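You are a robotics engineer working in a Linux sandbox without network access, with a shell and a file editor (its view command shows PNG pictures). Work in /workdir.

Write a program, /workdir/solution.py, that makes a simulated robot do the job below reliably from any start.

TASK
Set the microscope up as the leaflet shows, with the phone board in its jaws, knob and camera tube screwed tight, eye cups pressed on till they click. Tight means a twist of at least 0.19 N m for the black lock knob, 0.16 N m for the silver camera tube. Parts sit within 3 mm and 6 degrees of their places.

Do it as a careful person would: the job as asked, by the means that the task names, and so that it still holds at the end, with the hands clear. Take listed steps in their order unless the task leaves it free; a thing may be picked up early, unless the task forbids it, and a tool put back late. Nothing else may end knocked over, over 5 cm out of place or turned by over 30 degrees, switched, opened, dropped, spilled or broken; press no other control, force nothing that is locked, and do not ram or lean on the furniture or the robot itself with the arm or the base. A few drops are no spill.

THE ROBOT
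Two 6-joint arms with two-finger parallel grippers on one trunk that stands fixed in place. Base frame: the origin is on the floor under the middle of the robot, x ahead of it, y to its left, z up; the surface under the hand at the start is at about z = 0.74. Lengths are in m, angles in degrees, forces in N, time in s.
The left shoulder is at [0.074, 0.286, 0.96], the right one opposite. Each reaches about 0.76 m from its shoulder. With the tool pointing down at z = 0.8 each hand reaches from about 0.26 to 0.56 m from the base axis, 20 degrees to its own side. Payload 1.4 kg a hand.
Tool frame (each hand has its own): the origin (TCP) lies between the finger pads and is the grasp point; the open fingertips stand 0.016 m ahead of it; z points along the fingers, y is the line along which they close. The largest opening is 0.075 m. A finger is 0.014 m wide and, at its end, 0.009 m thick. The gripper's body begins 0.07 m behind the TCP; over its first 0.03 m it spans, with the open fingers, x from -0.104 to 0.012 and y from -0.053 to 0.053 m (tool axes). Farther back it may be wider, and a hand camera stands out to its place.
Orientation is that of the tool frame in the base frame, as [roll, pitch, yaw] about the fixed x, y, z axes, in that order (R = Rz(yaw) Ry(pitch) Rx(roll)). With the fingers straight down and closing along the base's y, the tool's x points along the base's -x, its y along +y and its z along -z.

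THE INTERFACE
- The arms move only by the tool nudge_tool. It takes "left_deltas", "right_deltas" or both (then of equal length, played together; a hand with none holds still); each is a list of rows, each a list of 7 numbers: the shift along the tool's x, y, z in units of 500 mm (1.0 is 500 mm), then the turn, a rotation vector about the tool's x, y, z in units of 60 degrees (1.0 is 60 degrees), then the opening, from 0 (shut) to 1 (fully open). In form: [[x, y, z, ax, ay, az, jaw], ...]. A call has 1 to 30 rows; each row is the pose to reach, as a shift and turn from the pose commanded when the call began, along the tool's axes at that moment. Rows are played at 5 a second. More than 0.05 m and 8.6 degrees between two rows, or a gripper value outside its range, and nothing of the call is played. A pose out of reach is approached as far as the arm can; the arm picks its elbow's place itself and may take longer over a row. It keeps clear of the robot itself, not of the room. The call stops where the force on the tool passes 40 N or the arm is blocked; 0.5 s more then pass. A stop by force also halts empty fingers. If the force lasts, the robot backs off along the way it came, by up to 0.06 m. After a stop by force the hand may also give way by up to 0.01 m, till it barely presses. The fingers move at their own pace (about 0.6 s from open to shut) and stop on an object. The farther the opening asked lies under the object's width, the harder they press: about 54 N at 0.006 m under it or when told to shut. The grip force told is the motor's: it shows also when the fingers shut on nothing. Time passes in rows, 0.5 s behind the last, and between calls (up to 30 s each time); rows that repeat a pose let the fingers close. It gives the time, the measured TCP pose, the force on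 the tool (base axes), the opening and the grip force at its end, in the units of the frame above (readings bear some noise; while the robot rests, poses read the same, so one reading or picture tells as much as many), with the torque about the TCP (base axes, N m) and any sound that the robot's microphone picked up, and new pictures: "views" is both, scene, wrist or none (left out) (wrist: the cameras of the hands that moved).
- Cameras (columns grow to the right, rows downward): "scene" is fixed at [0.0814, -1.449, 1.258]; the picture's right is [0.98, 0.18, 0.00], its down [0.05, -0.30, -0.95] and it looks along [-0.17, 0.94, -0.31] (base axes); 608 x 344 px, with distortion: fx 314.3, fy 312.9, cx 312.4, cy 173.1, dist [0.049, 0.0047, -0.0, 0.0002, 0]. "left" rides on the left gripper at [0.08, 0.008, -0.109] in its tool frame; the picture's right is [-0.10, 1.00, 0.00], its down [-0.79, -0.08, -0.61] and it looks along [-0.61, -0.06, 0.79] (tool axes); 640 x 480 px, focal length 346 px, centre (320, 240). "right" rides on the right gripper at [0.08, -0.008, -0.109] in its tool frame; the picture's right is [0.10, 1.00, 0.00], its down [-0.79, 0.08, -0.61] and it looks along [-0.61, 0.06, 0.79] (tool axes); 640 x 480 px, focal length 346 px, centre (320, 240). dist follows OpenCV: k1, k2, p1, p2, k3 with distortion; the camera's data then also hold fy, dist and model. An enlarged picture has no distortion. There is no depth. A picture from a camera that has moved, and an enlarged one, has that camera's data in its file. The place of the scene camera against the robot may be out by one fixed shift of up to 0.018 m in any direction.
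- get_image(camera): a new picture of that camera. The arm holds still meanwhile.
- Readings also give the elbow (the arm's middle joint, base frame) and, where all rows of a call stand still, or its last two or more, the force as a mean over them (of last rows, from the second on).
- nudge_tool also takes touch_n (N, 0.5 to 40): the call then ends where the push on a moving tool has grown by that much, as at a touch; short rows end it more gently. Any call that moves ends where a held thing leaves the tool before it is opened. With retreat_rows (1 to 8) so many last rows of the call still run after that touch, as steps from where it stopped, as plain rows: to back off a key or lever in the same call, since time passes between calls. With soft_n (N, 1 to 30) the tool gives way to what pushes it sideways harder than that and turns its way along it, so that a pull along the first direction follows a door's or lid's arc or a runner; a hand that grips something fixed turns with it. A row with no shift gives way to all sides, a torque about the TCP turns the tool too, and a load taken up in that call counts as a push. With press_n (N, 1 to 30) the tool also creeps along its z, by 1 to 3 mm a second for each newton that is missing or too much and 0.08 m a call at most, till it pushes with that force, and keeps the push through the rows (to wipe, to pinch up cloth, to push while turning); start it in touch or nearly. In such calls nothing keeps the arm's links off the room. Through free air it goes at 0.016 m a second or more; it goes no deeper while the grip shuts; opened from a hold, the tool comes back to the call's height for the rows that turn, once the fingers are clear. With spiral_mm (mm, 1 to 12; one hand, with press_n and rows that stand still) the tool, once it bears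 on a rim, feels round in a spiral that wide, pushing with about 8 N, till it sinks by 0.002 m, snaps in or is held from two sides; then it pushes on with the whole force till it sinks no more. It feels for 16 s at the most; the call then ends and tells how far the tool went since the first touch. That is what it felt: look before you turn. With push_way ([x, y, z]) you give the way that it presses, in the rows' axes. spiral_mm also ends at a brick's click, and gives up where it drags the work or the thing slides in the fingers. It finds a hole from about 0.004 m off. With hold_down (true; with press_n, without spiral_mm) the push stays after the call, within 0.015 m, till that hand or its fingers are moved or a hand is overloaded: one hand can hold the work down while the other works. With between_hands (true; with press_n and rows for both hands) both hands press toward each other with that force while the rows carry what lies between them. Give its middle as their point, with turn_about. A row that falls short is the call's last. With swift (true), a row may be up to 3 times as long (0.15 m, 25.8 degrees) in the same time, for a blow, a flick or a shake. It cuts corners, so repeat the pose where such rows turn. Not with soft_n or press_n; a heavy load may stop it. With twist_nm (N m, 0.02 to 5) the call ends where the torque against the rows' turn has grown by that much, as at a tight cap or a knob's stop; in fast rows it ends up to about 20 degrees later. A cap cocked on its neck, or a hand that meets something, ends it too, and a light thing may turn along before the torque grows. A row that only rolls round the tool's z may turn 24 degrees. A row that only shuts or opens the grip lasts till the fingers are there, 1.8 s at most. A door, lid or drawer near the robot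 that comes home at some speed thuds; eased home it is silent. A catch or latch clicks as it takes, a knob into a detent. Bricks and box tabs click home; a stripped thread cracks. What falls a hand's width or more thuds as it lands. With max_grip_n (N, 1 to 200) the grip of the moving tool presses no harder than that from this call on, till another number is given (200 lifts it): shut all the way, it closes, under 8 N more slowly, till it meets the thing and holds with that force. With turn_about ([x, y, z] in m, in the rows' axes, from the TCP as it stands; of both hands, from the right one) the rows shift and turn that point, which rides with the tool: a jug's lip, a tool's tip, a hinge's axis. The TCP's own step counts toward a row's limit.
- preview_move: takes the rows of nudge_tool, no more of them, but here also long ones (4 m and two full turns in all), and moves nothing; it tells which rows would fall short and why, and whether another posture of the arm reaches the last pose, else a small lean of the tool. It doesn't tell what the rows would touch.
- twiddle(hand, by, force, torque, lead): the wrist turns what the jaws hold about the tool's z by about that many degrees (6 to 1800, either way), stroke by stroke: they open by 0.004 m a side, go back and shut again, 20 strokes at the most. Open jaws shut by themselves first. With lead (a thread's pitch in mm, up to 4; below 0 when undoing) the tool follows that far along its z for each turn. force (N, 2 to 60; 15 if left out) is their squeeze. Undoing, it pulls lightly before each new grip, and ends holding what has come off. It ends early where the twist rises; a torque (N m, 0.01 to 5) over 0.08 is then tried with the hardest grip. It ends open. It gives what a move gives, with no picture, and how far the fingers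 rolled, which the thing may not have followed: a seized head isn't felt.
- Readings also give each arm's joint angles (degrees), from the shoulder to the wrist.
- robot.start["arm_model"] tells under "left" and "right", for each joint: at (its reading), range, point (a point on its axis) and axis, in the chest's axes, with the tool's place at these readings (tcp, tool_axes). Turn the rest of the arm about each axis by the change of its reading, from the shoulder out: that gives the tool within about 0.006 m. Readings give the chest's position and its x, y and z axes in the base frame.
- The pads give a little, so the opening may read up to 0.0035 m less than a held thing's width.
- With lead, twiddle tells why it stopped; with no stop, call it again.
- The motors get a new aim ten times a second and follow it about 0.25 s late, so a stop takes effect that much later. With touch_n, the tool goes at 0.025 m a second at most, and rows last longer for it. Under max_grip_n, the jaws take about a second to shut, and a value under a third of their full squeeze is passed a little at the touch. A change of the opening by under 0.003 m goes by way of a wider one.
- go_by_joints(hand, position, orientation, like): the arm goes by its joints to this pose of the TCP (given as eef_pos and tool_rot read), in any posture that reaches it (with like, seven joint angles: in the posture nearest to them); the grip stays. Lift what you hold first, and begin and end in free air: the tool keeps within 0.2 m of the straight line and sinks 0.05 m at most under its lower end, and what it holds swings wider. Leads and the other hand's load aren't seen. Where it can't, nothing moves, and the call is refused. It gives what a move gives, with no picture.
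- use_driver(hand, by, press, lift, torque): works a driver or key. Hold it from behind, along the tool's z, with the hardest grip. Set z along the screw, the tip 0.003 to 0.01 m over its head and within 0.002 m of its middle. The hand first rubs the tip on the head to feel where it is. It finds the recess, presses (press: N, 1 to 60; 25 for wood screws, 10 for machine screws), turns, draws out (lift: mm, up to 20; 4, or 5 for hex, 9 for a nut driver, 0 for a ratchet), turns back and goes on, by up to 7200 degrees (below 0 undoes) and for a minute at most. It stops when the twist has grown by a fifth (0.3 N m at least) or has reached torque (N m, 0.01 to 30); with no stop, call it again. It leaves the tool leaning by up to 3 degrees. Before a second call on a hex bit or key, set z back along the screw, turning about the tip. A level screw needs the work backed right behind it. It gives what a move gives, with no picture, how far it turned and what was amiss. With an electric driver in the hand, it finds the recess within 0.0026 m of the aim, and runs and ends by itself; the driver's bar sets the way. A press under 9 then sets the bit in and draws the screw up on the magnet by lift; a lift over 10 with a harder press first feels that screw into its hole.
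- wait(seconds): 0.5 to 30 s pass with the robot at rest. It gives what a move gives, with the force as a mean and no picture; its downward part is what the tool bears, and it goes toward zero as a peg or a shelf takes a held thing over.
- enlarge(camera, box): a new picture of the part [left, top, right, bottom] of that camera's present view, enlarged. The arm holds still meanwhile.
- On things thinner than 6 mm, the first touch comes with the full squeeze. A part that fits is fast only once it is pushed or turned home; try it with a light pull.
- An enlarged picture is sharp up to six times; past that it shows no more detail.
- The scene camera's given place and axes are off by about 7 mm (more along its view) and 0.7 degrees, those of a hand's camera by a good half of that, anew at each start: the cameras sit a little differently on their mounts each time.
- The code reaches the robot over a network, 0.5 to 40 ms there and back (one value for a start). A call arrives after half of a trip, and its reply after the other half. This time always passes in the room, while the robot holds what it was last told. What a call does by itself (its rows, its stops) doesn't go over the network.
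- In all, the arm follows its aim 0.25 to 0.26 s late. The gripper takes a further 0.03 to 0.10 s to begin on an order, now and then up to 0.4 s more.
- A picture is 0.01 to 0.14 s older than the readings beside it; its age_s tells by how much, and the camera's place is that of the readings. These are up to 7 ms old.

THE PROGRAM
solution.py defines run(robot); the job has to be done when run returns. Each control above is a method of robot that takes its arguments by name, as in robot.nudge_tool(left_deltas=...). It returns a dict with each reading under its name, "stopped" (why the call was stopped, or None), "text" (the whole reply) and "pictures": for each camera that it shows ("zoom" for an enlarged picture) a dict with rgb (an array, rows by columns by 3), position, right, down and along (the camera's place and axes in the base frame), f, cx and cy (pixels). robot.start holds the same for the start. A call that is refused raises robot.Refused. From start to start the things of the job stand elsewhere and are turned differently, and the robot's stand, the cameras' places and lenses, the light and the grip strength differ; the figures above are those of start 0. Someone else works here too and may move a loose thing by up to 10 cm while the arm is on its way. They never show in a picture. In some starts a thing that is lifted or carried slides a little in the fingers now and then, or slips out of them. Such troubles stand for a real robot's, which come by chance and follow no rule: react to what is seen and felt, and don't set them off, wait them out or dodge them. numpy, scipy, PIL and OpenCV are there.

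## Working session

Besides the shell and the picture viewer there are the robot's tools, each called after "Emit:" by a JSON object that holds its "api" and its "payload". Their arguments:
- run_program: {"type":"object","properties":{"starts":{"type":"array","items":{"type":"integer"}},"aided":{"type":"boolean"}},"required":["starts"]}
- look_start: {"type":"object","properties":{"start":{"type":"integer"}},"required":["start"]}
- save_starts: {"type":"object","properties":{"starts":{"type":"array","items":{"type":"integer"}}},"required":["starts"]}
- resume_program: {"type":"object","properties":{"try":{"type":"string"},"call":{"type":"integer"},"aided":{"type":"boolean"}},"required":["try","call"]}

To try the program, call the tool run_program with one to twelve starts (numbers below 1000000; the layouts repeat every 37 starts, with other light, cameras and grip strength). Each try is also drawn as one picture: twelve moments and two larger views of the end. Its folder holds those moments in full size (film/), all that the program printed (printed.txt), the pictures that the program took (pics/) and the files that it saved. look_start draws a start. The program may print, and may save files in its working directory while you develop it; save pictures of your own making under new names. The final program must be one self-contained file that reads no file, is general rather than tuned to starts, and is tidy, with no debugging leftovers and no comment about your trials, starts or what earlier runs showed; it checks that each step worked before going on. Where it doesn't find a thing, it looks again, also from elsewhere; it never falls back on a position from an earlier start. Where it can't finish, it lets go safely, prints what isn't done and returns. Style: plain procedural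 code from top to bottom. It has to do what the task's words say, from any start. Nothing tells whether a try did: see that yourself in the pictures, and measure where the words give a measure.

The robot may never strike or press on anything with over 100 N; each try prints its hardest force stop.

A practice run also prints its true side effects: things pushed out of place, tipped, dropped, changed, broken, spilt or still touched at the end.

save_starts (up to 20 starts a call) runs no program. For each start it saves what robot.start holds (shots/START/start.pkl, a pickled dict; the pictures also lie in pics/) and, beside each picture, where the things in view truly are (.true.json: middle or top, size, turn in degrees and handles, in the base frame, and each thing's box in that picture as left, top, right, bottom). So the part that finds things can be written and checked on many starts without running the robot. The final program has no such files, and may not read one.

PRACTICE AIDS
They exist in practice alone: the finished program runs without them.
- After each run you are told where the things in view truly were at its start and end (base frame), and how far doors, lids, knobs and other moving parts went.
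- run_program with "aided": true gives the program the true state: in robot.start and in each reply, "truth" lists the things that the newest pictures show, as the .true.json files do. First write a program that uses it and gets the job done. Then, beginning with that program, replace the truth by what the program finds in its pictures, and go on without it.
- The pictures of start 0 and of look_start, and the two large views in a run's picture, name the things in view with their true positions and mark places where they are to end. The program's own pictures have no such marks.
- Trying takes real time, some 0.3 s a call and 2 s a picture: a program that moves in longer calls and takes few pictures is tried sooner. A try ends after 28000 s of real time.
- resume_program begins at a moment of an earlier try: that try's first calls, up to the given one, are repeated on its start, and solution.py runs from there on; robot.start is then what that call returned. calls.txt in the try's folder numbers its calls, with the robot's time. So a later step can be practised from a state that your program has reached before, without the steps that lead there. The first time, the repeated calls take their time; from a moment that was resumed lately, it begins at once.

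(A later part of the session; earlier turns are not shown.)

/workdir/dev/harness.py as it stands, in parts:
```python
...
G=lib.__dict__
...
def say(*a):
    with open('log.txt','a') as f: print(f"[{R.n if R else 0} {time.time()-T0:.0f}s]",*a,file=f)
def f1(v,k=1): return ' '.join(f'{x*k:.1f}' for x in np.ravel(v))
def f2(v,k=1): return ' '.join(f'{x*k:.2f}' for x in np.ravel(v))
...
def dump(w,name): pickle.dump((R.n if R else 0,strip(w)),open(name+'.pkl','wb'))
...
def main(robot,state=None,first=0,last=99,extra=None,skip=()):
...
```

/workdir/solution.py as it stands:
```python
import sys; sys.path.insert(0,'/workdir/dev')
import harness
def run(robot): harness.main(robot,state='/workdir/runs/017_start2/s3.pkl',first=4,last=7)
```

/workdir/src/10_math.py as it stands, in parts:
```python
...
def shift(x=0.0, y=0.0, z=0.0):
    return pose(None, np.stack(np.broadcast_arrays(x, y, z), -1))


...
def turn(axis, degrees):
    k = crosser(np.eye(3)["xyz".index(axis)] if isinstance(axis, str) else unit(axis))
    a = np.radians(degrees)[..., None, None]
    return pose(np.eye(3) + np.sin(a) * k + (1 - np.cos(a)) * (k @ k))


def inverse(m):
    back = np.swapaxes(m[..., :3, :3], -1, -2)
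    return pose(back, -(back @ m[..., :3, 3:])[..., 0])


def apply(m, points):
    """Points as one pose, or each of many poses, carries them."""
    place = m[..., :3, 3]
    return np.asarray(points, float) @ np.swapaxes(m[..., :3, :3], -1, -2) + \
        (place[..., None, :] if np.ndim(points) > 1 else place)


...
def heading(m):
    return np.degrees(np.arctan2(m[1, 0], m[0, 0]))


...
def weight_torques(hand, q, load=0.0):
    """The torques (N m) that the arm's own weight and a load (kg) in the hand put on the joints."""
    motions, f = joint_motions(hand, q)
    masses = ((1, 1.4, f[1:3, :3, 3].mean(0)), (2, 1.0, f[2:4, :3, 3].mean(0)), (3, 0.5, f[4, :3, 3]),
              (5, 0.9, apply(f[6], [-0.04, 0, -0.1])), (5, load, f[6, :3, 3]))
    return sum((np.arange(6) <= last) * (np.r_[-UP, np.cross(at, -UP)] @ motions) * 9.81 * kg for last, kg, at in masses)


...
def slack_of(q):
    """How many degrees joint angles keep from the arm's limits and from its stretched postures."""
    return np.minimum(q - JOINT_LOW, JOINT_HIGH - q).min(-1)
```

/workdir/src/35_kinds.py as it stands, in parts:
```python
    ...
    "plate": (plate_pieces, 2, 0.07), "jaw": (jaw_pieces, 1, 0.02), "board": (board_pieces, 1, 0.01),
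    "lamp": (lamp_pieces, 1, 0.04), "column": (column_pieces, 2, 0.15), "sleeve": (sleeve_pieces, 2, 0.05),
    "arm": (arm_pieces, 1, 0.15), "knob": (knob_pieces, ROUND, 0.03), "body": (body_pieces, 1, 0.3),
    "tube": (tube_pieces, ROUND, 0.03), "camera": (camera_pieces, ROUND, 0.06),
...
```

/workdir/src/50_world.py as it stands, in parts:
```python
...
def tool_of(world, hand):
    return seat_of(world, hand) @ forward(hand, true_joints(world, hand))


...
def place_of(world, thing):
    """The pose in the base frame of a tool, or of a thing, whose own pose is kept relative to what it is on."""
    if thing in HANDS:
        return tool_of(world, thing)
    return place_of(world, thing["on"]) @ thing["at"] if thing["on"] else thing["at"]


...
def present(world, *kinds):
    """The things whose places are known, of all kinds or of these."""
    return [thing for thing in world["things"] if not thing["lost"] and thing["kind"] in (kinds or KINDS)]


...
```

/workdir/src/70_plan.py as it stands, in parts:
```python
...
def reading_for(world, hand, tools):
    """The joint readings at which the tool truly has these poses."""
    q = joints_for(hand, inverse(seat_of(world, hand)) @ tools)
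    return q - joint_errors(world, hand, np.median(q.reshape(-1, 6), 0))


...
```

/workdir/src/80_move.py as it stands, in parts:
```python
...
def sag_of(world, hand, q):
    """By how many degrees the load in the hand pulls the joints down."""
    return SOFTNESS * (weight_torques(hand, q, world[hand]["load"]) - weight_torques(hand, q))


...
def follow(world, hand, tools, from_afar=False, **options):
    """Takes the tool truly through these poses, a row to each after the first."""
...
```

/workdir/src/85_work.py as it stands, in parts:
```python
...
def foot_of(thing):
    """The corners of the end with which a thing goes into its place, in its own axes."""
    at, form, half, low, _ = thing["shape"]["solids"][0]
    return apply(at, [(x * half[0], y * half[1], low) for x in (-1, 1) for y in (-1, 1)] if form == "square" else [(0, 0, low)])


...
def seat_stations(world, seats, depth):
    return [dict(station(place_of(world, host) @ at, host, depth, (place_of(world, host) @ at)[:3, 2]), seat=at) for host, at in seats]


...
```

```bash
cd /workdir && cat > tmp/t6.py <<'E'
import sys; sys.path.insert(0,'/workdir/dev')
from harness import *
rec=pickle.load(open(sys.argv[1]+'/rec.pkl','rb'))
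for n,h,aims,read,load,F,T,wd in rec:
    if int(sys.argv[2])<=n<=int(sys.argv[3]):
        d=aims[-1]-aims[-2] if len(aims)>1 else 0*read
        print(n,h[0],len(aims),'aim-read',f2(aims[-1]-read),'dir',''.join('+' if x>.01 else '-' if x<-.01 else '.' for x in d),'tq/kg',f1(weight_torques(h,read,1)-weight_torques(h,read)),'F',f1(F),'T',f2(T))
E
python tmp/t6.py runs/019_start2 188 262
```

```text
188 l 15 aim-read -0.40 1.21 -0.67 -1.47 -0.40 -0.74 dir -+---- tq/kg 0.0 4.7 2.8 0.4 -0.1 0.0 F -7.0 -0.2 0.0 T -0.01 0.05 0.04
189 l 2 aim-read -0.04 -0.01 0.06 -1.38 0.83 -0.10 dir .+--+- tq/kg 0.0 4.7 2.9 0.4 -0.1 0.0 F -2.7 -0.1 -1.3 T -0.04 0.06 -0.01
190 l 4 aim-read -0.08 0.07 -0.07 -1.22 0.50 -0.04 dir ...... tq/kg 0.0 4.7 2.9 0.4 -0.1 0.0 F 0.0 -0.8 0.9 T -0.02 0.11 0.00
191 l 8 aim-read -0.03 -2.65 -2.01 0.50 0.08 0.00 dir .--+.. tq/kg 0.0 4.6 2.8 0.3 -0.1 0.0 F -0.9 -0.2 -6.4 T 0.01 -0.06 -0.01
192 l 2 aim-read -0.01 -2.62 -1.89 0.27 0.12 0.01 dir ...... tq/kg 0.0 4.6 2.8 0.3 -0.1 0.0 F -0.9 0.5 -5.4 T -0.02 -0.04 -0.01
193 l 20 aim-read 0.03 0.62 -1.14 -1.70 0.86 0.78 dir .+.-.. tq/kg 0.0 4.6 2.8 0.3 -0.2 0.0 F -4.2 4.3 -3.4 T 0.02 0.04 -0.06
194 l 2 aim-read 0.02 0.62 -1.19 -1.36 0.85 0.86 dir ...... tq/kg 0.0 4.6 2.8 0.3 -0.2 -0.0 F -4.1 4.6 -3.8 T 0.02 0.07 -0.03
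195 l 5 aim-read -0.41 -0.60 0.82 -2.08 -0.37 -0.77 dir -.+--- tq/kg 0.0 4.6 2.8 0.4 -0.2 -0.0 F 0.8 -1.8 -1.1 T 0.04 0.02 0.09
196 l 5 aim-read -0.41 -0.45 0.09 -1.55 0.23 0.07 dir -.+-.. tq/kg 0.0 4.6 2.8 0.4 -0.2 -0.0 F 1.7 -3.2 -0.9 T 0.07 0.05 0.01
197 l 5 aim-read -0.50 -0.56 0.48 -0.51 0.07 0.01 dir -.+... tq/kg 0.0 4.7 2.8 0.4 -0.2 -0.0 F 0.3 0.1 -1.6 T 0.00 -0.03 -0.01
198 l 5 aim-read -0.56 -0.45 0.77 -1.88 0.09 0.02 dir -.+-.. tq/kg 0.0 4.7 2.8 0.4 -0.2 -0.0 F 1.1 -2.6 -0.6 T 0.04 0.07 0.01
199 l 5 aim-read -0.40 -0.50 0.36 -1.77 0.14 -0.03 dir -.+-.. tq/kg 0.0 4.7 2.8 0.4 -0.2 -0.0 F 0.8 -2.6 0.0 T 0.07 0.04 0.02
200 l 5 aim-read -0.10 -0.40 -0.08 -0.03 0.12 0.10 dir ..+... tq/kg 0.0 4.7 2.8 0.4 -0.2 -0.0 F 0.7 -1.5 -1.4 T -0.02 -0.01 -0.01
201 l 5 aim-read -0.51 -0.60 -0.42 -0.43 0.06 -0.07 dir -.+... tq/kg 0.0 4.6 2.8 0.4 -0.2 -0.0 F 2.9 -3.2 -0.8 T -0.02 0.03 -0.01
202 l 5 aim-read -0.55 -0.39 -0.14 -1.52 0.15 0.01 dir -.+-.. tq/kg 0.0 4.7 2.8 0.4 -0.2 -0.0 F -0.3 -0.7 -1.2 T 0.03 0.03 0.02
203 l 6 aim-read -0.06 1.05 -0.37 -0.06 0.03 0.06 dir .+.... tq/kg 0.0 4.6 2.8 0.3 -0.2 0.0 F -1.0 1.6 -0.8 T 0.01 0.03 0.00
204 l 7 aim-read -0.01 -1.43 0.62 -1.62 -0.13 0.04 dir .-+-.. tq/kg 0.0 4.7 2.8 0.3 -0.2 0.0 F 2.9 -4.1 -0.6 T 0.05 0.01 -0.03
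205 l 12 aim-read -0.04 0.81 1.75 -2.93 -0.12 0.06 dir .++-.. tq/kg 0.0 4.7 2.8 0.3 -0.2 0.0 F 1.2 -1.2 6.0 T 0.25 0.10 0.01
206 l 14 aim-read -0.20 1.27 -3.14 1.25 -0.11 0.13 dir .+-+.. tq/kg 0.0 4.6 2.7 0.3 -0.2 0.0 F -6.2 6.3 -6.4 T 0.01 -0.08 0.03
207 l 2 aim-read -0.21 1.16 -2.93 1.06 -0.19 0.09 dir ...... tq/kg 0.0 4.6 2.7 0.3 -0.2 0.0 F -5.0 6.2 -6.3 T 0.02 -0.06 0.04
208 l 5 aim-read -0.40 -0.24 0.40 -1.43 -0.32 0.02 dir -.+--. tq/kg 0.0 4.7 2.8 0.3 -0.2 0.0 F 1.3 -1.7 -0.9 T 0.08 0.00 0.05
209 l 5 aim-read -0.53 -0.52 0.29 -0.18 0.18 0.02 dir -.+... tq/kg 0.0 4.7 2.8 0.3 -0.2 0.0 F 1.0 -3.2 -1.1 T 0.01 -0.04 0.00
210 l 5 aim-read -0.51 -0.52 0.44 -0.38 0.18 -0.05 dir -.+... tq/kg 0.0 4.7 2.8 0.3 -0.2 0.0 F 1.9 -2.3 -1.0 T -0.03 -0.04 0.00
211 l 5 aim-read -0.57 -0.27 -1.54 0.57 0.12 -0.05 dir -.+... tq/kg 0.0 4.7 2.8 0.3 -0.2 0.0 F 2.0 -3.5 -1.0 T -0.02 0.01 0.01
212 l 5 aim-read -0.53 -0.63 -0.63 0.33 0.16 0.03 dir -.+... tq/kg 0.0 4.7 2.8 0.3 -0.2 0.0 F 1.4 -3.8 -1.6 T 0.01 0.00 -0.01
213 l 5 aim-read -0.50 -0.50 -0.37 -1.11 0.16 0.02 dir -.+-.. tq/kg 0.0 4.7 2.8 0.3 -0.2 0.0 F 1.4 -2.5 0.5 T 0.03 0.01 -0.01
214 l 5 aim-read -0.33 -0.53 -0.30 -0.13 0.14 0.06 dir -.+... tq/kg 0.0 4.7 2.8 0.3 -0.2 0.0 F 2.8 -2.9 0.0 T -0.03 -0.02 0.04
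215 l 5 aim-read -0.31 -0.45 -0.46 -0.19 0.12 -0.04 dir -.+... tq/kg 0.0 4.7 2.8 0.3 -0.2 0.0 F 1.9 -3.2 0.2 T 0.05 -0.03 0.03
216 l 1 aim-read -0.06 0.55 -0.26 -0.21 0.04 0.01 dir ...... tq/kg 0.0 4.7 2.8 0.3 -0.2 0.0 F -0.2 -0.6 -1.1 T 0.02 0.00 0.03
217 l 7 aim-read 0.10 -1.53 -0.46 -1.03 0.69 -0.10 dir .-+-.. tq/kg 0.0 4.7 2.8 0.3 -0.2 0.0 F 4.3 -7.2 -0.1 T 0.01 0.06 -0.06
218 l 11 aim-read -0.12 1.10 0.69 -2.33 0.40 0.04 dir .++-.. tq/kg 0.0 4.7 2.8 0.3 -0.2 0.0 F 0.9 -1.5 2.7 T 0.07 -0.03 0.03
219 l 4 aim-read 0.03 1.16 0.58 -2.30 0.52 0.17 dir ...... tq/kg 0.0 4.7 2.8 0.3 -0.2 0.0 F -0.6 0.4 -0.1 T 0.01 -0.01 -0.04
220 l 10 aim-read 0.35 -1.72 -1.04 0.80 0.45 0.48 dir +--+++ tq/kg 0.0 4.5 2.7 0.2 -0.2 0.0 F 0.1 1.1 -2.2 T -0.07 0.01 -0.04
221 l 2 aim-read 0.32 -1.69 -1.05 0.73 0.43 0.34 dir ...... tq/kg 0.0 4.5 2.7 0.2 -0.2 0.0 F -0.1 0.7 -2.8 T -0.05 0.01 -0.05
223 l 31 aim-read -0.35 -0.62 1.23 -1.74 -0.19 -0.50 dir --+--- tq/kg 0.0 2.7 4.3 1.9 0.0 -0.0 F 2.5 0.4 2.0 T -0.10 0.02 0.04
224 r 24 aim-read -0.11 1.25 -1.32 -1.16 0.41 0.15 dir .+--.. tq/kg 0.0 5.2 3.2 0.9 -0.2 0.0 F -6.9 1.6 0.5 T 0.03 0.08 0.04
225 r 2 aim-read -0.14 1.20 -1.07 -0.75 0.38 0.19 dir ...... tq/kg 0.0 5.2 3.3 0.9 -0.2 0.0 F -6.8 0.7 0.1 T 0.06 0.09 0.04
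226 r 14 aim-read -0.31 1.77 -1.72 -0.43 -0.61 -0.49 dir -+---- tq/kg 0.0 5.4 3.2 0.9 -0.2 0.0 F -7.7 2.0 2.0 T -0.02 0.07 -0.06
227 r 2 aim-read -0.08 1.51 -1.12 1.05 -0.07 0.00 dir ++-+++ tq/kg 0.0 5.5 3.2 0.9 -0.2 0.0 F -8.4 1.0 1.1 T -0.01 -0.07 0.03
228 r 4 aim-read -0.08 1.30 -0.79 0.61 -0.12 -0.03 dir ...... tq/kg 0.0 5.4 3.2 0.9 -0.2 0.0 F -7.7 2.3 1.0 T -0.02 -0.05 -0.01
229 r 10 aim-read -0.09 -2.36 -0.85 0.54 -0.06 0.02 dir .--+.. tq/kg 0.0 5.4 3.2 0.8 -0.2 0.0 F -0.3 0.1 -3.1 T -0.07 -0.09 0.04
230 r 2 aim-read -0.07 -2.43 -0.67 0.23 -0.02 0.02 dir ...... tq/kg 0.0 5.4 3.2 0.8 -0.2 0.0 F -0.2 -0.1 -3.0 T -0.02 -0.08 0.02
231 r 24 aim-read 0.07 1.03 0.38 -1.20 0.64 0.46 dir .+.-.. tq/kg 0.0 3.9 3.3 0.8 -0.3 -0.0 F 1.2 -0.8 0.8 T -0.06 0.06 0.07
232 r 2 aim-read 0.12 0.96 0.48 -1.18 0.70 0.44 dir ...... tq/kg 0.0 3.9 3.3 0.8 -0.3 -0.0 F 0.0 -0.7 0.9 T -0.06 0.05 0.04
233 r 5 aim-read -0.43 -0.03 0.90 -1.54 -0.72 0.01 dir -.+--. tq/kg 0.0 3.9 3.3 0.9 -0.4 -0.0 F -0.3 2.4 1.6 T -0.12 0.00 -0.06
234 r 5 aim-read -0.32 -0.12 0.48 -0.08 0.15 0.02 dir -.+... tq/kg 0.0 3.9 3.3 0.9 -0.4 -0.0 F 1.3 2.8 1.0 T 0.01 0.00 -0.03
235 r 7 aim-read -0.12 1.23 -0.19 -0.17 0.11 -0.02 dir .+.... tq/kg 0.0 3.9 3.2 0.8 -0.4 0.0 F -0.3 -1.8 -0.3 T 0.00 0.02 0.03
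236 r 7 aim-read -0.07 0.92 0.79 -1.12 -0.43 0.43 dir .++-.. tq/kg 0.0 3.9 3.2 0.8 -0.4 0.0 F 0.1 -0.2 1.2 T -0.05 0.03 0.03
237 r 22 aim-read 0.02 1.40 1.37 -2.06 -0.60 0.33 dir .++-.. tq/kg 0.0 3.9 3.0 0.8 -0.4 0.0 F -0.1 -1.2 5.3 T 0.06 0.19 0.06
238 r 4 aim-read 0.24 1.19 0.60 -0.94 -0.24 0.50 dir ...... tq/kg 0.0 3.9 3.0 0.8 -0.4 0.0 F 0.8 0.3 2.1 T -0.12 0.03 -0.03
239 r 9 aim-read 0.38 -1.29 -0.82 1.08 0.71 0.36 dir +--+++ tq/kg 0.0 3.7 3.1 0.8 -0.4 0.0 F 1.2 -0.3 -3.4 T 0.10 -0.02 0.08
240 r 2 aim-read 0.37 -1.31 -0.71 0.84 0.69 0.28 dir ...... tq/kg 0.0 3.7 3.1 0.8 -0.4 0.0 F 1.4 0.5 -2.3 T 0.09 -0.04 0.07
241 r 30 aim-read 0.03 1.01 -0.51 -1.27 -0.70 -0.33 dir .+.-.. tq/kg 0.0 4.3 2.4 0.0 -0.1 0.0 F -6.9 1.5 0.1 T -0.05 0.06 -0.01
242 r 2 aim-read 0.02 1.03 -0.50 -0.87 -0.75 -0.31 dir ...... tq/kg 0.0 4.3 2.4 0.1 -0.1 0.0 F -5.8 1.1 0.7 T -0.04 0.07 -0.05
243 r 15 aim-read 0.40 1.02 1.13 -1.07 0.58 0.52 dir +++-.+ tq/kg 0.0 4.4 2.4 0.1 -0.1 0.0 F 0.3 -0.6 2.0 T 0.06 -0.01 0.04
244 r 4 aim-read 0.39 1.07 1.00 -0.94 0.49 0.41 dir ...... tq/kg 0.0 4.4 2.4 0.1 -0.1 0.0 F 4.1 -2.7 6.0 T 0.35 0.79 0.09
245 r 9 aim-read 0.14 -3.01 -1.54 1.76 0.07 -0.04 dir .--+.. tq/kg 0.0 4.3 2.4 0.0 -0.1 0.0 F -0.6 0.9 -6.2 T -0.04 -0.12 0.00
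246 r 2 aim-read 0.13 -2.99 -1.53 1.63 0.04 -0.04 dir ...... tq/kg 0.0 4.3 2.3 0.0 -0.1 0.0 F -0.1 -0.3 -5.9 T -0.06 -0.16 0.00
247 r 25 aim-read 0.21 0.59 -0.45 -0.42 0.13 0.87 dir .+.-.. tq/kg 0.0 4.0 2.8 0.4 -0.1 0.1 F 0.0 -0.1 -3.2 T -0.04 -0.11 0.03
248 r 2 aim-read 0.11 0.33 -0.49 -0.27 0.11 0.90 dir ...... tq/kg 0.0 4.0 2.8 0.4 -0.1 0.1 F -1.2 -1.8 -3.1 T 0.05 -0.12 0.01
249 r 5 aim-read -0.24 -0.53 0.23 -0.23 -1.12 -0.23 dir -.+.-- tq/kg 0.0 4.0 2.8 0.3 -0.1 0.0 F 1.3 1.2 -1.8 T -0.03 -0.12 -0.04
250 r 5 aim-read -0.13 -0.34 0.42 -0.08 -1.02 0.22 dir -.+.-. tq/kg 0.0 4.0 2.8 0.4 -0.1 0.1 F 0.5 1.1 -1.2 T -0.04 -0.17 -0.04
251 r 5 aim-read -0.01 -0.47 -0.29 -0.15 0.12 -0.44 dir -....- tq/kg 0.0 4.0 2.8 0.4 -0.1 0.0 F 0.8 0.5 -2.3 T 0.00 -0.12 -0.01
252 r 5 aim-read -0.39 -0.46 0.33 -0.24 0.01 0.04 dir -.+... tq/kg 0.0 4.0 2.8 0.3 -0.1 0.0 F 0.0 0.7 -2.2 T -0.01 -0.14 -0.01
253 r 5 aim-read -0.37 -0.44 0.10 -0.14 0.03 0.02 dir -.+... tq/kg 0.0 4.0 2.8 0.3 -0.1 0.0 F 1.0 1.3 -1.3 T 0.00 -0.15 0.01
254 r 5 aim-read -0.16 -0.37 0.13 -0.12 0.10 0.04 dir -.+... tq/kg 0.0 4.0 2.8 0.3 -0.1 0.0 F 0.6 1.4 -1.4 T 0.00 -0.10 0.01
255 r 5 aim-read -0.29 -0.44 0.32 -0.29 0.05 -0.05 dir -.+... tq/kg 0.0 4.0 2.8 0.3 -0.1 0.0 F 1.0 1.4 -1.0 T -0.01 -0.08 -0.02
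256 r 5 aim-read -0.13 -0.49 -0.17 -0.16 -0.05 -0.05 dir ..+... tq/kg 0.0 3.9 2.8 0.3 -0.1 0.0 F 0.6 1.3 -1.8 T -0.01 -0.12 -0.04
257 r 5 aim-read -0.07 0.41 -0.37 0.46 -0.15 -0.00 dir .+.... tq/kg 0.0 4.0 2.7 0.3 -0.1 0.0 F -3.8 -3.0 -4.3 T 0.03 -0.13 -0.04
258 r 7 aim-read -0.23 -1.04 0.25 -0.81 -0.65 0.19 dir .++-.. tq/kg 0.0 4.0 2.7 0.3 -0.1 0.0 F 2.4 1.7 -2.7 T -0.04 -0.11 0.03
259 r 11 aim-read -0.07 0.92 1.34 -2.30 -0.36 0.14 dir .++-.. tq/kg 0.0 4.0 2.7 0.3 -0.1 0.0 F 3.1 1.9 7.0 T 0.04 0.16 0.09
260 r 4 aim-read -0.05 1.01 1.15 -1.41 -0.42 0.10 dir ...... tq/kg 0.0 4.0 2.8 0.3 -0.1 0.0 F 1.8 0.3 6.4 T -0.09 0.20 0.02
261 r 10 aim-read -0.24 -1.57 -1.15 0.78 -0.40 -0.35 dir ---+-- tq/kg 0.0 3.9 2.7 0.3 -0.1 0.0 F -0.3 0.2 -2.6 T -0.01 -0.07 -0.03
262 r 2 aim-read -0.27 -1.52 -1.13 0.64 -0.47 -0.26 dir ...... tq/kg 0.0 3.9 2.7 0.3 -0.1 0.0 F -0.7 0.7 -2.1 T 0.00 -0.07 -0.05
```

```bash
cd /workdir && python - <<'E'
s=open('src/35_kinds.py').read()
s=s.replace('"column": (column_pieces, 2, 0.15), "sleeve": (sleeve_pieces, 2, 0.05)','"column": (column_pieces, 2, 0.24), "sleeve": (sleeve_pieces, 2, 0.09)')
s=s.replace('"arm": (arm_pieces, 1, 0.15)','"arm": (arm_pieces, 1, 0.25)').replace('(body_pieces, 1, 0.3)','(body_pieces, 1, 0.4)')
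open('src/35_kinds.py','w').write(s)
E
cat > dev/x1.py <<'E'
from harness import *
import harness as H
def zoom(w,h,name,box=(240,150,400,270)):
    p=w['robot'].enlarge(camera=h,box=list(box))['pictures']['zoom']; cv2.imwrite(name+'.png',p['rgb'][::-1,::-1,::-1])
def knob(w):
    th=present(w,'knob')[0]; host=present(w,'column')[0]
    goals=seat_stations(w,[(host,mm(z=146))],.007)
    m=G['next_move'](w,th,goals); G['pick_up'](w,th,m)
    m=G['next_move'](w,th,goals); h=m['hand']
    seat=inverse(place_of(w,host))@m['tool']@th['at']
    T=lambda z,a=0:place_of(w,host)@seat@turn('z',a)@shift(z=z)@inverse(th['at'])
    ok=[a for a in range(-180,180,10) if slack_of(reading_for(w,h,T(0,a)))>4]; say('range',ok)
    G['travel'](w,h,reading_for(w,h,T(.012))-[0,1.7,0,0,0,0])
    G['check_grip'](w,th,host); zoom(w,h,'z1')
    dump(w,'k0'); say('STATE k0')
    arm=w[h]
    sh,_=G['line_up'](w,h,T(.007),apply(th['at'],foot_of(th)),UP,.0005)
    aim = arm["read"] - sag_of(w,h,arm["read"])
    steps = np.arange(arm["read"][1], sh + 0.5, 0.4)[1:] - arm["read"][1]
    G['play'](w,h,[aim + np.eye(6)[1] * (arm["lag"][1] + step) for step in [0, *steps]])
    hh=lambda:G['height_over'](w,th,place_of(w,host)@seat)
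    hh(); G['glide'](w,h,T(.005),T(-.003),.003); hh(); zoom(w,h,'z2')
    dump(w,'k1'); say('STATE k1')
E
cat > solution.py <<'E'
import sys; sys.path.insert(0,'/workdir/dev')
import harness, x1
def run(robot): harness.main(robot,state='/workdir/runs/019_start2/s7.pkl',first=7,last=7,extra=x1.knob)
E
```

```text
(no output)
```

Emit:
{"api": "resume_program", "payload": {"try": "019_start2", "call": 262, "aided": true}}

```text
start 2: the program ran to its end; ended at 683 s after 20 calls; force stops 0; side effects: ms knob is still touched; picture: runs/020_start2/film.png
truly, at the start (base frame, m): microscope base middle [0.329, -0.06, 0.773], turned -89.0 degrees; white stage plate middle [0.253, -0.302, 0.745], turned -82.0 degrees; brown board jaw middle [0.275, 0.428, 0.753], turned -88.0 degrees; spot lamp middle [0.517, 0.141, 0.749], turned 64.0 degrees; brown board jaw middle [0.5, -0.012, 0.753], turned 176.0 degrees; spot lamp middle [0.613, 0.25, 0.749], turned -90.0 degrees; green phone board middle [0.278, -0.457, 0.754], turned -95.0 degrees; square column middle [0.554, 0.327, 0.817], turned -69.0 degrees; black spacer sleeve middle [0.628, -0.408, 0.764], turned 68.0 degrees; blue focus arm middle [0.437, -0.448, 0.765], turned -91.0 degrees; binocular body middle [0.401, -0.315, 0.802], turned 53.0 degrees; eyepiece middle [0.59, 0.019, 0.766], turned 22.0 degrees; eyepiece middle [0.574, -0.096, 0.766], turned 102.0 degrees; red eyepiece camera middle [0.524, 0.048, 0.768], turned -7.0 degrees; black lock knob middle [0.539, -0.233, 0.749], turned 39.0 degrees; rubber eye cup middle [0.495, 0.425, 0.747], turned -98.0 degrees
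truly, at the end (base frame, m): microscope base middle [0.329, -0.06, 0.773], turned -89.0 degrees; white stage plate middle [0.295, -0.061, 0.765], turned 90.0 degrees; brown board jaw middle [0.295, -0.022, 0.774], turned 91.0 degrees; spot lamp middle [0.517, 0.141, 0.749], turned 64.0 degrees; brown board jaw middle [0.295, -0.1, 0.774], turned -91.0 degrees; spot lamp middle [0.613, 0.25, 0.749], turned -90.0 degrees; green phone board middle [0.295, -0.061, 0.781], turned -90.0 degrees; square column middle [0.4, -0.059, 0.837], turned -89.0 degrees; black spacer sleeve middle [0.4, -0.059, 0.83], turned 91.0 degrees; blue focus arm middle [0.34, -0.06, 0.879], turned -89.0 degrees; binocular body middle [0.401, -0.315, 0.802], turned 53.0 degrees; eyepiece middle [0.59, 0.019, 0.766], turned 22.0 degrees; eyepiece middle [0.574, -0.096, 0.766], turned 102.0 degrees; red eyepiece camera middle [0.525, 0.049, 0.768], turned -7.0 degrees; black lock knob middle [0.4, -0.059, 0.921], turned -123.0 degrees; rubber eye cup middle [0.495, 0.425, 0.747], turned -98.0 degrees
```

```bash
cd /workdir && cut -c1-260 runs/020_start2/log.txt; tail -3 runs/020_start2/calls.txt | cut -c1-200; python -c "
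import cv2,numpy as np
cv2.imwrite('tmp/a.png',np.hstack([(255*(cv2.imread(f'runs/020_start2/z{i}.png')/255.)**.7).astype('uint8') for i in (1,2)]))"
```

```text
[262 210s] MOVE knob ('right', np.float64(1.99), [(0, 1, 120), (1, 1, 120)], 'tilt', 0, '4.6 59.0 66.3 51.7 93.5 78.9')
[265 221s]  look body 0.65/0.9 ; knob 0.62/0.6 sh1.0 [-0.9 -0.7 0.1 | 0.1 -0.0 -0.1] err -5.2 -7.2 -0.3
[266 223s]  follow 37.0 off(world) 2.5 -0.0 3.3 ang 0.6 F 0.4 -0.3 1.7
[267 224s]  trim 1.3 -0.0 2.2
[268 224s]  trim -0.8 -0.6 1.0
[269 225s]  jaws 36.0 54.1
[270 227s]  follow 30.0 off(world) -4.8 -0.6 -7.0 ang 1.4 F -0.3 -0.6 -2.9
[271 229s]  grip ('0.64', 'slid', '5.8')
[271 230s]  look body 0.57/1.9 ; knob 0.64/1.0 sh0.8 [-1.5 2.9 0.3 | 1.3 0.4 -0.1] err -5.9 -5.0 1.8
[271 232s] MOVE knob ('right', np.float64(0.76), [(1, 1, 240)], 'tilt', 1, '43.7 32.2 73.5 70.0 91.7 -79.2')
[271 232s] range [-180, -170, -160, -150, -140, -130, -120, -110, -100, -90, -80, -70, -60, -50, -40, -30, -20, -10, 0, 10, 20, 30, 160, 170]
[274 246s]  grip ('0.63', 'slid', '0.5')
[274 247s]  look base 0.80/1.1 ; arm 0.52/1.0 ; column 0.73/0.6 sh0.4 [0.0 -0.0 0.0 | 0.0 0.0 -0.0] err -4.0 -3.3 0.1 ; board 0.55/1.6 ; sleeve 0.49/0.7 ; jaw 0.67/1.3
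[275 248s] STATE k0
[279 254s]  line_up miss 0.36
[280 256s]  h 6.0
[281 258s]  follow 8.0 off(world) 0.8 -1.2 9.1 ang 0.6 F 3.2 3.6 8.1
[281 258s]  h 6.2
[282 260s] STATE k1
280 681.3 s nudge_tool
281 682.8 s nudge_tool
282 682.9 s enlarge
```

View /workdir/tmp/a.png

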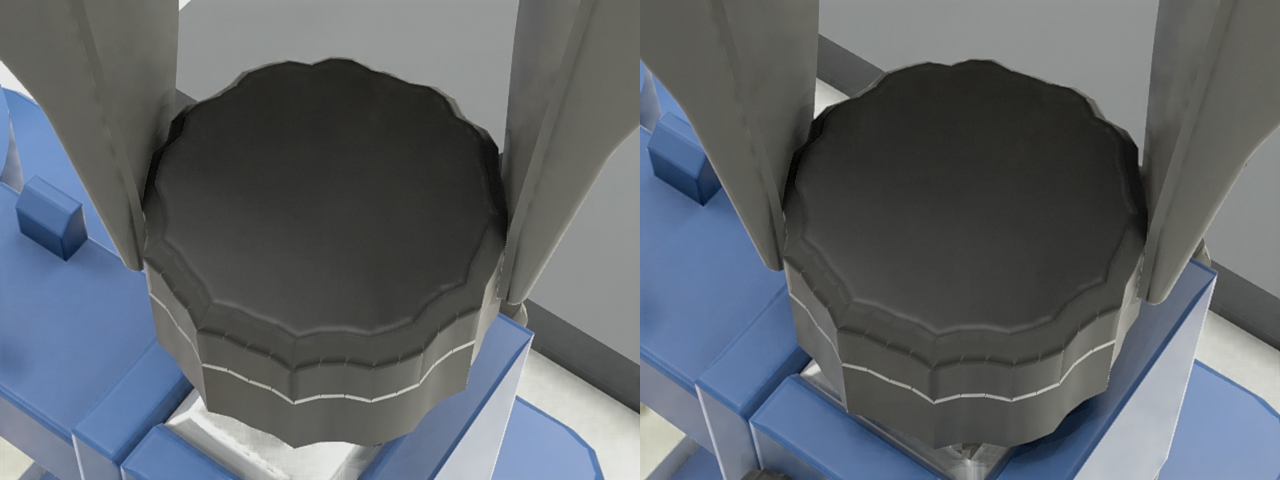

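```bash
cd /workdir && cat >> dev/x1.py <<'E'
def turnit(w):
    th=present(w,'knob')[0]; host=present(w,'column')[0]; h=th['on']; arm=w[h]
    seat=mm(z=146); 
    rel=inverse(place_of(w,host)@seat)@place_of(w,th); seat=seat@turn('z',heading(rel))
    grasp=inverse(th['at'])
    T=lambda z,a=0:place_of(w,host)@seat@turn('z',a)@shift(z=z)@grasp
    def st():
        rel=inverse(place_of(w,host)@seat)@tool_of(w,h)@inverse(grasp)
        return heading(rel),rel[:3,3]
    a=0; total=0; z=st()[1][2]; F=lib.follow
    import types
    for stroke in range(8):
        while a>-170:
            r=G['follow'].__closure__ and None
            r=G['follow'](w,h,np.array([T(z-.003,a-k) for k in (0,5,10,15)])); a-=15
            b,p=st(); z=p[2]
            say('TURN',stroke,a,'true',f1(b),f1(p,1e3),'T',f2(r[h+'_wrist_torque']),'q6lag',f2(arm['aim']-arm['read']),'w',f1(arm['width'],1e3))
            if abs(r[h+'_wrist_torque'][2])>.2: break
        else:
            G['set_jaws'](w,h,.046)
            G['follow'](w,h,np.array([T(z,k) for k in np.linspace(a,0,26)])); a=0
            G['trim'](w,h,T(z,0))
            G['set_jaws'](w,h,0)
            continue
        break
    dump(w,'k2'); say('STATE k2')
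    for i in range(12):
        r=G['follow'](w,h,np.array([T(z,a-k) for k in (0,1,2)])); a-=2
        b,p=st()
        say('TURN',stroke,a,'true',f1(b),f1(p,1e3),'T',f2(r[h+'_wrist_torque']),'q6lag',f2(arm['aim']-arm['read']),'w',f1(arm['width'],1e3))
E
cat > solution.py <<'E'
import sys; sys.path.insert(0,'/workdir/dev')
import harness, x1
def run(robot): harness.main(robot,state='/workdir/runs/020_start2/k1.pkl',first=7,last=7,extra=x1.turnit)
E
```

```text
(no output)
```

Emit:
{"api": "resume_program", "payload": {"try": "020_start2", "call": 282, "aided": true}}

```text
start 2: the program ran to its end; ended at 838 s after 103 calls; force stops 0; side effects: ms arm is still touched; ms knob is still touched; picture: runs/021_start2/film.png
truly, at the start (base frame, m): microscope base middle [0.329, -0.06, 0.773], turned -89.0 degrees; white stage plate middle [0.253, -0.302, 0.745], turned -82.0 degrees; brown board jaw middle [0.275, 0.428, 0.753], turned -88.0 degrees; spot lamp middle [0.517, 0.141, 0.749], turned 64.0 degrees; brown board jaw middle [0.5, -0.012, 0.753], turned 176.0 degrees; spot lamp middle [0.613, 0.25, 0.749], turned -90.0 degrees; green phone board middle [0.278, -0.457, 0.754], turned -95.0 degrees; square column middle [0.554, 0.327, 0.817], turned -69.0 degrees; black spacer sleeve middle [0.628, -0.408, 0.764], turned 68.0 degrees; blue focus arm middle [0.437, -0.448, 0.765], turned -91.0 degrees; binocular body middle [0.401, -0.315, 0.802], turned 53.0 degrees; eyepiece middle [0.59, 0.019, 0.766], turned 22.0 degrees; eyepiece middle [0.574, -0.096, 0.766], turned 102.0 degrees; red eyepiece camera middle [0.524, 0.048, 0.768], turned -7.0 degrees; black lock knob middle [0.539, -0.233, 0.749], turned 39.0 degrees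; rubber eye cup middle [0.495, 0.425, 0.747], turned -98.0 degrees
truly, at the end (base frame, m): microscope base middle [0.329, -0.06, 0.773], turned -89.0 degrees; white stage plate middle [0.295, -0.061, 0.765], turned 90.0 degrees; brown board jaw middle [0.295, -0.022, 0.774], turned 91.0 degrees; spot lamp middle [0.517, 0.141, 0.749], turned 64.0 degrees; brown board jaw middle [0.295, -0.1, 0.775], turned -91.0 degrees; spot lamp middle [0.613, 0.25, 0.749], turned -90.0 degrees; green phone board middle [0.295, -0.061, 0.781], turned -90.0 degrees; square column middle [0.4, -0.059, 0.837], turned -90.0 degrees; black spacer sleeve middle [0.4, -0.059, 0.83], turned 90.0 degrees; blue focus arm middle [0.34, -0.058, 0.879], turned -90.0 degrees; binocular body middle [0.401, -0.315, 0.802], turned 53.0 degrees; eyepiece middle [0.59, 0.019, 0.766], turned 22.0 degrees; eyepiece middle [0.574, -0.096, 0.766], turned 102.0 degrees; red eyepiece camera middle [0.525, 0.049, 0.768], turned -7.0 degrees; black lock knob middle [0.4, -0.059, 0.918], turned -50.0 degrees; silver camera tube middle [0.3, 0.336, 0.757], turned -110.0 degrees
```

```bash
cd /workdir && grep -v follow runs/021_start2/log.txt | cut -c1-160
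```

```text
[283 43s] TURN 0 -15 true -13.1 -0.5 2.6 6.2 T 0.00 0.09 0.06 q6lag -0.38 1.78 -1.31 0.90 0.19 2.42 w 36.0
[284 46s] TURN 0 -30 true -28.2 -0.2 2.6 6.2 T 0.00 0.08 0.10 q6lag -0.40 1.57 -1.00 0.66 0.29 2.28 w 36.0
[285 48s] TURN 0 -45 true -43.2 -0.1 2.7 6.0 T 0.05 0.01 0.06 q6lag -0.40 1.53 -0.96 0.66 0.35 2.26 w 36.0
[286 51s] TURN 0 -60 true -59.4 0.1 2.9 6.0 T 0.08 0.06 0.07 q6lag -0.27 1.39 -0.69 0.53 0.44 1.27 w 36.0
[287 53s] TURN 0 -75 true -73.3 0.3 2.8 5.8 T 0.05 0.01 0.06 q6lag -0.37 1.61 -1.06 0.83 0.51 2.27 w 36.0
[288 56s] TURN 0 -90 true -89.2 -0.6 2.4 6.5 T -0.02 0.12 0.07 q6lag -0.19 -0.63 0.51 -1.10 0.63 1.48 w 36.0
[289 58s] TURN 0 -105 true -103.4 -0.8 1.6 6.6 T 0.04 0.02 0.07 q6lag -0.37 -1.18 1.32 -1.51 0.52 2.15 w 36.0
[290 61s] TURN 0 -120 true -118.3 -0.9 1.6 6.8 T 0.06 0.06 0.06 q6lag -0.31 -1.22 1.40 -1.50 0.62 2.27 w 36.0
[291 63s] TURN 0 -135 true -133.5 -0.8 1.8 6.7 T -0.05 0.16 0.04 q6lag -0.23 -1.14 1.18 -1.32 0.66 2.22 w 36.0
[292 65s] TURN 0 -150 true -148.4 -1.0 1.5 6.6 T -0.02 0.04 0.08 q6lag -0.23 -1.26 1.37 -1.40 0.64 2.28 w 36.0
[293 67s] TURN 0 -165 true -163.4 -0.7 0.8 6.5 T -0.02 0.04 0.05 q6lag -0.27 -1.11 1.13 -1.15 -0.11 2.19 w 36.0
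[294 69s] TURN 0 -180 true -178.2 -1.1 0.5 6.6 T 0.04 0.03 0.08 q6lag -0.23 -1.41 1.63 -1.47 -0.13 2.52 w 36.0
[295 71s]  jaws 46.2 0.0
[298 77s]  trim -0.6 0.4 -1.8
[299 78s]  jaws 36.1 53.6
[300 80s] TURN 1 -15 true -13.5 -0.2 1.4 3.6 T 0.15 -0.02 0.09 q6lag -0.25 1.02 -0.71 0.62 0.83 2.20 w 36.1
[301 83s] TURN 1 -30 true -28.2 0.0 1.3 3.4 T 0.05 0.08 0.07 q6lag -0.41 1.45 -0.77 0.61 0.65 2.32 w 36.1
[302 85s] TURN 1 -45 true -43.3 0.1 1.2 3.2 T 0.07 0.16 0.11 q6lag -0.46 1.51 -0.88 0.79 0.60 2.13 w 36.1
[303 87s] TURN 1 -60 true -58.3 0.2 1.6 3.3 T -0.05 0.29 0.05 q6lag -0.41 1.87 -1.38 1.18 0.70 2.25 w 36.1
[304 89s] TURN 1 -75 true -73.5 0.0 1.9 3.2 T 0.03 0.16 0.06 q6lag -0.32 1.88 -1.46 1.32 0.77 2.13 w 36.1
[305 91s] TURN 1 -90 true -88.4 -0.6 1.8 3.8 T 0.11 0.00 0.07 q6lag -0.30 -0.82 0.79 0.81 0.71 2.18 w 36.1
[306 93s] TURN 1 -105 true -103.4 -1.3 1.4 3.7 T 0.01 0.03 0.11 q6lag -0.33 -0.68 0.45 -0.70 0.60 2.21 w 36.1
[307 95s] TURN 1 -120 true -118.8 -1.7 1.1 3.8 T 0.09 0.01 0.05 q6lag -0.30 -1.04 1.12 -1.12 0.52 1.80 w 36.1
[308 97s] TURN 1 -135 true -133.2 -1.6 1.8 3.7 T 0.01 0.08 0.09 q6lag -0.24 -0.80 0.68 -0.72 0.54 2.45 w 36.1
[309 99s] TURN 1 -150 true -148.3 -1.7 1.6 3.8 T 0.01 0.05 0.09 q6lag -0.24 -1.01 1.06 -1.00 0.50 2.41 w 36.1
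[310 101s] TURN 1 -165 true -163.6 -1.4 1.5 3.8 T -0.07 0.08 0.03 q6lag -0.17 -0.73 0.58 -0.65 -0.22 2.13 w 36.1
[311 103s] TURN 1 -180 true -178.3 -1.4 1.4 3.8 T -0.02 0.02 0.08 q6lag -0.20 -1.10 1.16 -1.11 -0.33 2.38 w 36.1
[312 104s]  jaws 46.1 0.1
[315 109s]  trim 1.4 0.9 -1.9
[316 111s]  jaws 36.0 53.6
[317 113s] TURN 2 -15 true -13.3 -0.4 2.3 0.5 T 0.11 0.02 0.08 q6lag -0.25 1.43 -1.45 1.19 0.63 2.32 w 36.0
[318 115s] TURN 2 -30 true -28.5 -0.1 1.9 0.3 T 0.11 0.03 0.06 q6lag -0.38 1.51 -0.89 0.68 0.49 2.05 w 36.0
[319 117s] TURN 2 -45 true -43.4 -0.5 1.8 0.1 T 0.08 0.00 0.05 q6lag -0.42 1.18 -0.37 0.37 0.41 2.09 w 36.0
[320 119s] TURN 2 -60 true -58.5 -0.0 2.4 0.1 T 0.07 0.00 0.06 q6lag -0.35 1.55 -0.93 0.76 0.56 2.11 w 36.0
[321 121s] TURN 2 -75 true -73.4 0.1 2.5 0.1 T 0.02 0.07 0.10 q6lag -0.42 1.68 -1.13 0.95 0.42 2.14 w 36.0
[322 123s] TURN 2 -90 true -88.4 0.1 2.4 0.8 T 0.07 0.01 0.07 q6lag -0.42 -0.71 0.62 0.75 0.40 2.06 w 36.0
[323 125s] TURN 2 -105 true -103.3 -0.8 1.8 0.6 T -0.03 0.07 0.08 q6lag -0.39 -0.68 0.44 -0.83 0.44 2.24 w 36.0
[324 127s] TURN 2 -120 true -118.3 -1.0 1.7 0.7 T 0.02 0.06 0.06 q6lag -0.33 -0.96 0.96 -1.15 0.52 2.26 w 36.0
[325 129s] TURN 2 -135 true -134.0 -0.7 1.6 0.8 T -0.07 0.15 0.08 q6lag -0.30 -0.54 0.30 -0.67 0.46 1.59 w 36.0
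[326 131s] TURN 2 -150 true -148.5 -0.8 1.7 0.7 T -0.04 0.13 0.02 q6lag -0.35 -0.82 0.71 -0.90 0.33 2.10 w 36.0
[327 133s] TURN 2 -165 true -163.3 -1.1 1.1 0.7 T -0.04 0.02 0.10 q6lag -0.26 -1.23 1.36 -1.32 -0.23 2.30 w 36.0
[328 135s] TURN 2 -180 true -178.2 -1.1 1.0 1.1 T -0.06 0.03 0.09 q6lag -0.22 -1.20 1.37 -1.33 -0.23 2.44 w 36.0
[329 136s]  jaws 46.1 0.0
[332 141s]  trim -2.5 -3.1 -1.6
[333 143s]  jaws 35.9 54.3
[334 145s] TURN 3 -15 true -13.8 0.0 3.5 -0.8 T -0.10 0.63 0.08 q6lag -0.15 1.63 -1.46 0.98 0.59 1.92 w 35.9
[335 146s] TURN 3 -30 true -28.4 0.0 3.5 -1.2 T 0.08 0.08 0.08 q6lag -0.14 1.47 -0.88 0.40 0.76 2.39 w 35.9
[336 148s] TURN 3 -45 true -43.2 0.8 3.1 -1.3 T 0.01 0.41 0.08 q6lag -0.31 1.70 -1.19 0.64 0.66 2.38 w 35.9
[337 150s] TURN 3 -60 true -58.5 1.0 2.9 -1.2 T 0.18 -0.02 0.09 q6lag -0.28 1.29 -0.52 0.18 0.81 2.19 w 35.9
[338 153s] TURN 3 -75 true -73.5 1.3 2.8 -1.4 T 0.06 0.05 0.10 q6lag -0.28 1.63 -1.12 0.71 0.88 2.18 w 35.9
[339 154s] TURN 3 -90 true -89.0 1.7 2.5 -0.7 T 0.10 0.02 0.12 q6lag -0.31 -0.42 0.11 0.86 0.76 1.57 w 35.9
[340 156s] TURN 3 -105 true -103.4 0.3 1.7 -0.5 T 0.09 0.00 0.11 q6lag -0.31 -0.86 0.77 -1.28 0.84 2.21 w 35.9
[341 158s] TURN 3 -120 true -119.3 0.1 1.0 -0.7 T 0.16 0.01 0.10 q6lag -0.29 -0.97 0.86 -1.26 0.76 1.30 w 35.9
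[342 160s] TURN 3 -135 true -133.4 -0.2 1.0 -0.7 T 0.06 0.02 0.07 q6lag -0.31 -1.12 1.16 -1.32 0.80 2.24 w 35.9
[343 162s] TURN 3 -150 true -148.2 -0.6 0.4 -0.6 T 0.09 -0.02 0.07 q6lag -0.32 -1.29 1.44 -1.40 0.78 2.39 w 35.9
[344 164s] TURN 3 -165 true -163.3 -0.8 -0.0 -0.7 T -0.02 0.03 0.07 q6lag -0.29 -1.03 0.99 -0.92 0.05 2.28 w 35.9
[345 166s] TURN 3 -180 true -178.3 -0.9 -0.3 -0.6 T -0.06 0.01 0.09 q6lag -0.25 -1.01 0.96 -0.83 0.07 2.32 w 35.9
[346 167s]  jaws 46.2 0.0
[349 172s]  trim -1.4 -0.6 -1.5
[350 173s]  jaws 35.8 54.5
[351 175s] TURN 4 -15 true -13.4 0.3 2.2 -3.0 T 0.10 0.10 0.11 q6lag -0.26 1.23 -0.92 0.57 0.75 2.30 w 35.8
[352 177s] TURN 4 -30 true -28.4 0.5 2.0 -3.3 T 0.06 0.32 0.12 q6lag -0.26 1.44 -0.76 0.43 0.91 2.25 w 35.8
[353 178s] TURN 4 -45 true -43.2 0.3 2.2 -3.3 T 0.07 0.27 0.09 q6lag -0.22 1.40 -0.65 0.39 1.03 2.46 w 35.8
[354 180s] TURN 4 -60 true -58.4 0.5 1.8 -3.4 T 0.22 0.17 0.06 q6lag -0.25 1.44 -0.72 0.56 1.08 2.30 w 35.8
[355 182s] TURN 4 -75 true -73.3 0.6 1.9 -3.5 T 0.15 0.27 0.05 q6lag -0.27 1.70 -1.16 0.97 1.05 2.37 w 35.8
[356 184s] TURN 4 -90 true -88.4 0.5 2.2 -2.8 T 0.14 0.19 0.07 q6lag -0.22 -0.45 0.18 1.07 1.02 2.26 w 35.8
[357 186s] TURN 4 -105 true -103.4 -1.1 1.0 -2.8 T 0.13 0.09 0.06 q6lag -0.34 -0.78 0.66 -0.87 0.73 2.20 w 35.8
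[358 188s] TURN 4 -120 true -118.3 -1.2 1.0 -2.8 T 0.08 0.05 0.12 q6lag -0.31 -0.81 0.70 -0.80 0.73 2.30 w 35.8
[359 190s] TURN 4 -135 true -133.4 -1.8 0.8 -2.9 T 0.04 0.01 0.07 q6lag -0.28 -1.15 1.24 -1.10 0.66 2.20 w 35.8
[360 192s] TURN 4 -150 true -148.4 -1.6 0.8 -2.5 T -0.02 0.04 0.06 q6lag -0.28 -0.87 0.91 -0.84 0.58 2.18 w 35.8
[361 194s] TURN 4 -165 true -163.2 -1.9 0.4 -2.4 T 0.00 -0.08 0.04 q6lag -0.25 -1.17 1.28 -1.00 -0.13 2.43 w 35.8
[362 196s] TURN 4 -180 true -178.8 -1.8 0.6 -2.6 T 0.02 -0.04 0.06 q6lag -0.23 -1.00 0.93 -0.84 -0.26 1.86 w 35.8
[363 197s]  jaws 46.1 0.0
[366 203s]  trim -0.1 -0.0 -2.8
[367 205s]  jaws 36.1 54.0
[368 206s] TURN 5 -15 true -13.3 -0.6 2.1 -5.9 T 0.13 0.03 0.11 q6lag -0.25 1.35 -1.32 1.13 0.62 2.31 w 36.1
[369 208s] TURN 5 -30 true -28.5 -0.2 1.8 -6.0 T 0.10 0.07 0.08 q6lag -0.42 1.57 -0.98 0.78 0.42 2.03 w 36.1
[370 210s] TURN 5 -45 true -43.3 -0.0 2.1 -6.3 T 0.06 0.03 0.02 q6lag -0.39 1.76 -1.32 1.04 0.53 2.19 w 36.1
[371 212s] TURN 5 -60 true -58.4 -0.1 2.3 -6.3 T 0.10 -0.06 0.06 q6lag -0.37 1.55 -0.92 0.75 0.57 2.20 w 36.1
[372 214s] TURN 5 -75 true -73.1 0.2 2.1 -6.3 T 0.14 0.14 0.11 q6lag -0.48 1.66 -1.10 0.95 0.44 2.38 w 36.1
[373 216s] TURN 5 -90 true -87.7 0.1 2.5 -5.3 T 0.15 0.13 0.23 q6lag -0.41 -0.47 0.31 0.97 0.57 2.76 w 36.1
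[373 216s] STATE k2
[374 218s] TURN 5 -92 true -91.2 0.4 2.0 -5.9 T -0.05 0.00 0.11 q6lag -0.29 0.79 -1.64 1.12 -0.11 1.40 w 36.1
[375 219s] TURN 5 -94 true -93.2 0.4 1.9 -5.9 T 0.02 -0.05 0.11 q6lag -0.32 0.64 -1.40 0.94 -0.14 1.37 w 36.1
[376 221s] TURN 5 -96 true -95.2 0.5 1.8 -5.9 T 0.04 -0.03 0.11 q6lag -0.30 0.54 -0.54 0.81 -0.07 1.39 w 36.1
[377 223s] TURN 5 -98 true -97.2 -0.2 1.7 -5.7 T 0.05 0.04 0.12 q6lag -0.25 0.52 -0.43 0.87 -0.04 1.46 w 36.1
[378 225s] TURN 5 -100 true -99.5 0.1 1.9 -5.6 T 0.04 -0.04 0.11 q6lag -0.20 0.43 -0.30 0.65 0.02 1.21 w 36.1
[379 227s] TURN 5 -102 true -101.1 -0.1 1.7 -5.6 T 0.13 -0.03 0.09 q6lag -0.24 0.39 -0.20 0.66 -0.00 1.57 w 36.1
[380 228s] TURN 5 -104 true -103.2 -0.2 1.6 -5.1 T 0.07 -0.09 0.10 q6lag -0.30 -0.83 0.03 0.49 -0.17 1.42 w 36.1
[381 230s] TURN 5 -106 true -105.2 -0.4 1.4 -5.0 T 0.12 -0.01 0.11 q6lag -0.30 -0.85 0.10 0.49 -0.14 1.44 w 36.1
[382 233s] TURN 5 -108 true -107.4 -0.3 1.5 -5.0 T 0.06 -0.04 0.08 q6lag -0.29 -1.03 0.40 0.21 -0.16 1.25 w 36.1
[383 234s] TURN 5 -110 true -109.3 -0.4 1.2 -5.0 T 0.07 0.04 0.08 q6lag -0.32 -0.91 0.20 0.45 -0.17 1.33 w 36.1
[384 236s] TURN 5 -112 true -111.2 -0.4 1.3 -4.9 T 0.08 0.00 0.13 q6lag -0.31 -1.09 0.51 0.18 -0.16 1.44 w 36.1
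[385 238s] TURN 5 -114 true -113.2 -0.4 1.2 -5.0 T 0.08 -0.08 0.17 q6lag -0.29 -1.14 0.57 0.14 -0.10 1.47 w 36.1
```

```bash
cd /workdir && cat >> dev/x1.py <<'E'
def setup(w,kind='knob',hk='column',seat=mm(z=146)):
    th=present(w,kind)[0]; host=present(w,hk)[0]; h=th['on']; arm=w[h]
    rel=inverse(place_of(w,host)@seat)@place_of(w,th); seat=seat@turn('z',heading(rel))
    grasp=inverse(th['at'])
    T=lambda z,a=0:place_of(w,host)@seat@turn('z',a)@shift(z=z)@grasp
    def st():
        rel=inverse(place_of(w,host)@seat)@tool_of(w,h)@inverse(grasp)
        return heading(rel),rel[:3,3]
    return th,h,arm,T,st
def turnit2(w):
    th,h,arm,T,st=setup(w); z=.003; a=0; hot=0
    for stroke in range(8):
        G['set_jaws'](w,h,.046)
        lib.follow(w,h,np.array([T(z,k) for k in np.linspace(a,88,26)])); a=88
        G['trim'](w,h,T(z,a)); G['set_jaws'](w,h,0); L=[]
        dump(w,f'k{3+stroke}'); say('STATE',f'k{3+stroke}')
        while a>-85:
            d=3 if hot else 10
            r=G['play'](w,h,reading_for(w,h,np.array([T(z,a-d*k) for k in (.25,.5,.75,1)]))); a-=d
            tz=r[h+'_wrist_torque'][2]; L.append(f"{a}:{st()[0]-a:.1f}/{tz:.2f}")
            hot=hot or tz>.2
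            if hot and len(L)>50 or 'crack' in r['text']: say(' '.join(L)); return
        say(' '.join(L))
        if hot: return
E
cat > solution.py <<'E'
import sys; sys.path.insert(0,'/workdir/dev')
import harness, x1
def run(robot): harness.main(robot,state='/workdir/runs/021_start2/k2.pkl',first=7,last=7,extra=x1.turnit2)
E
```

```text
(no output)
```

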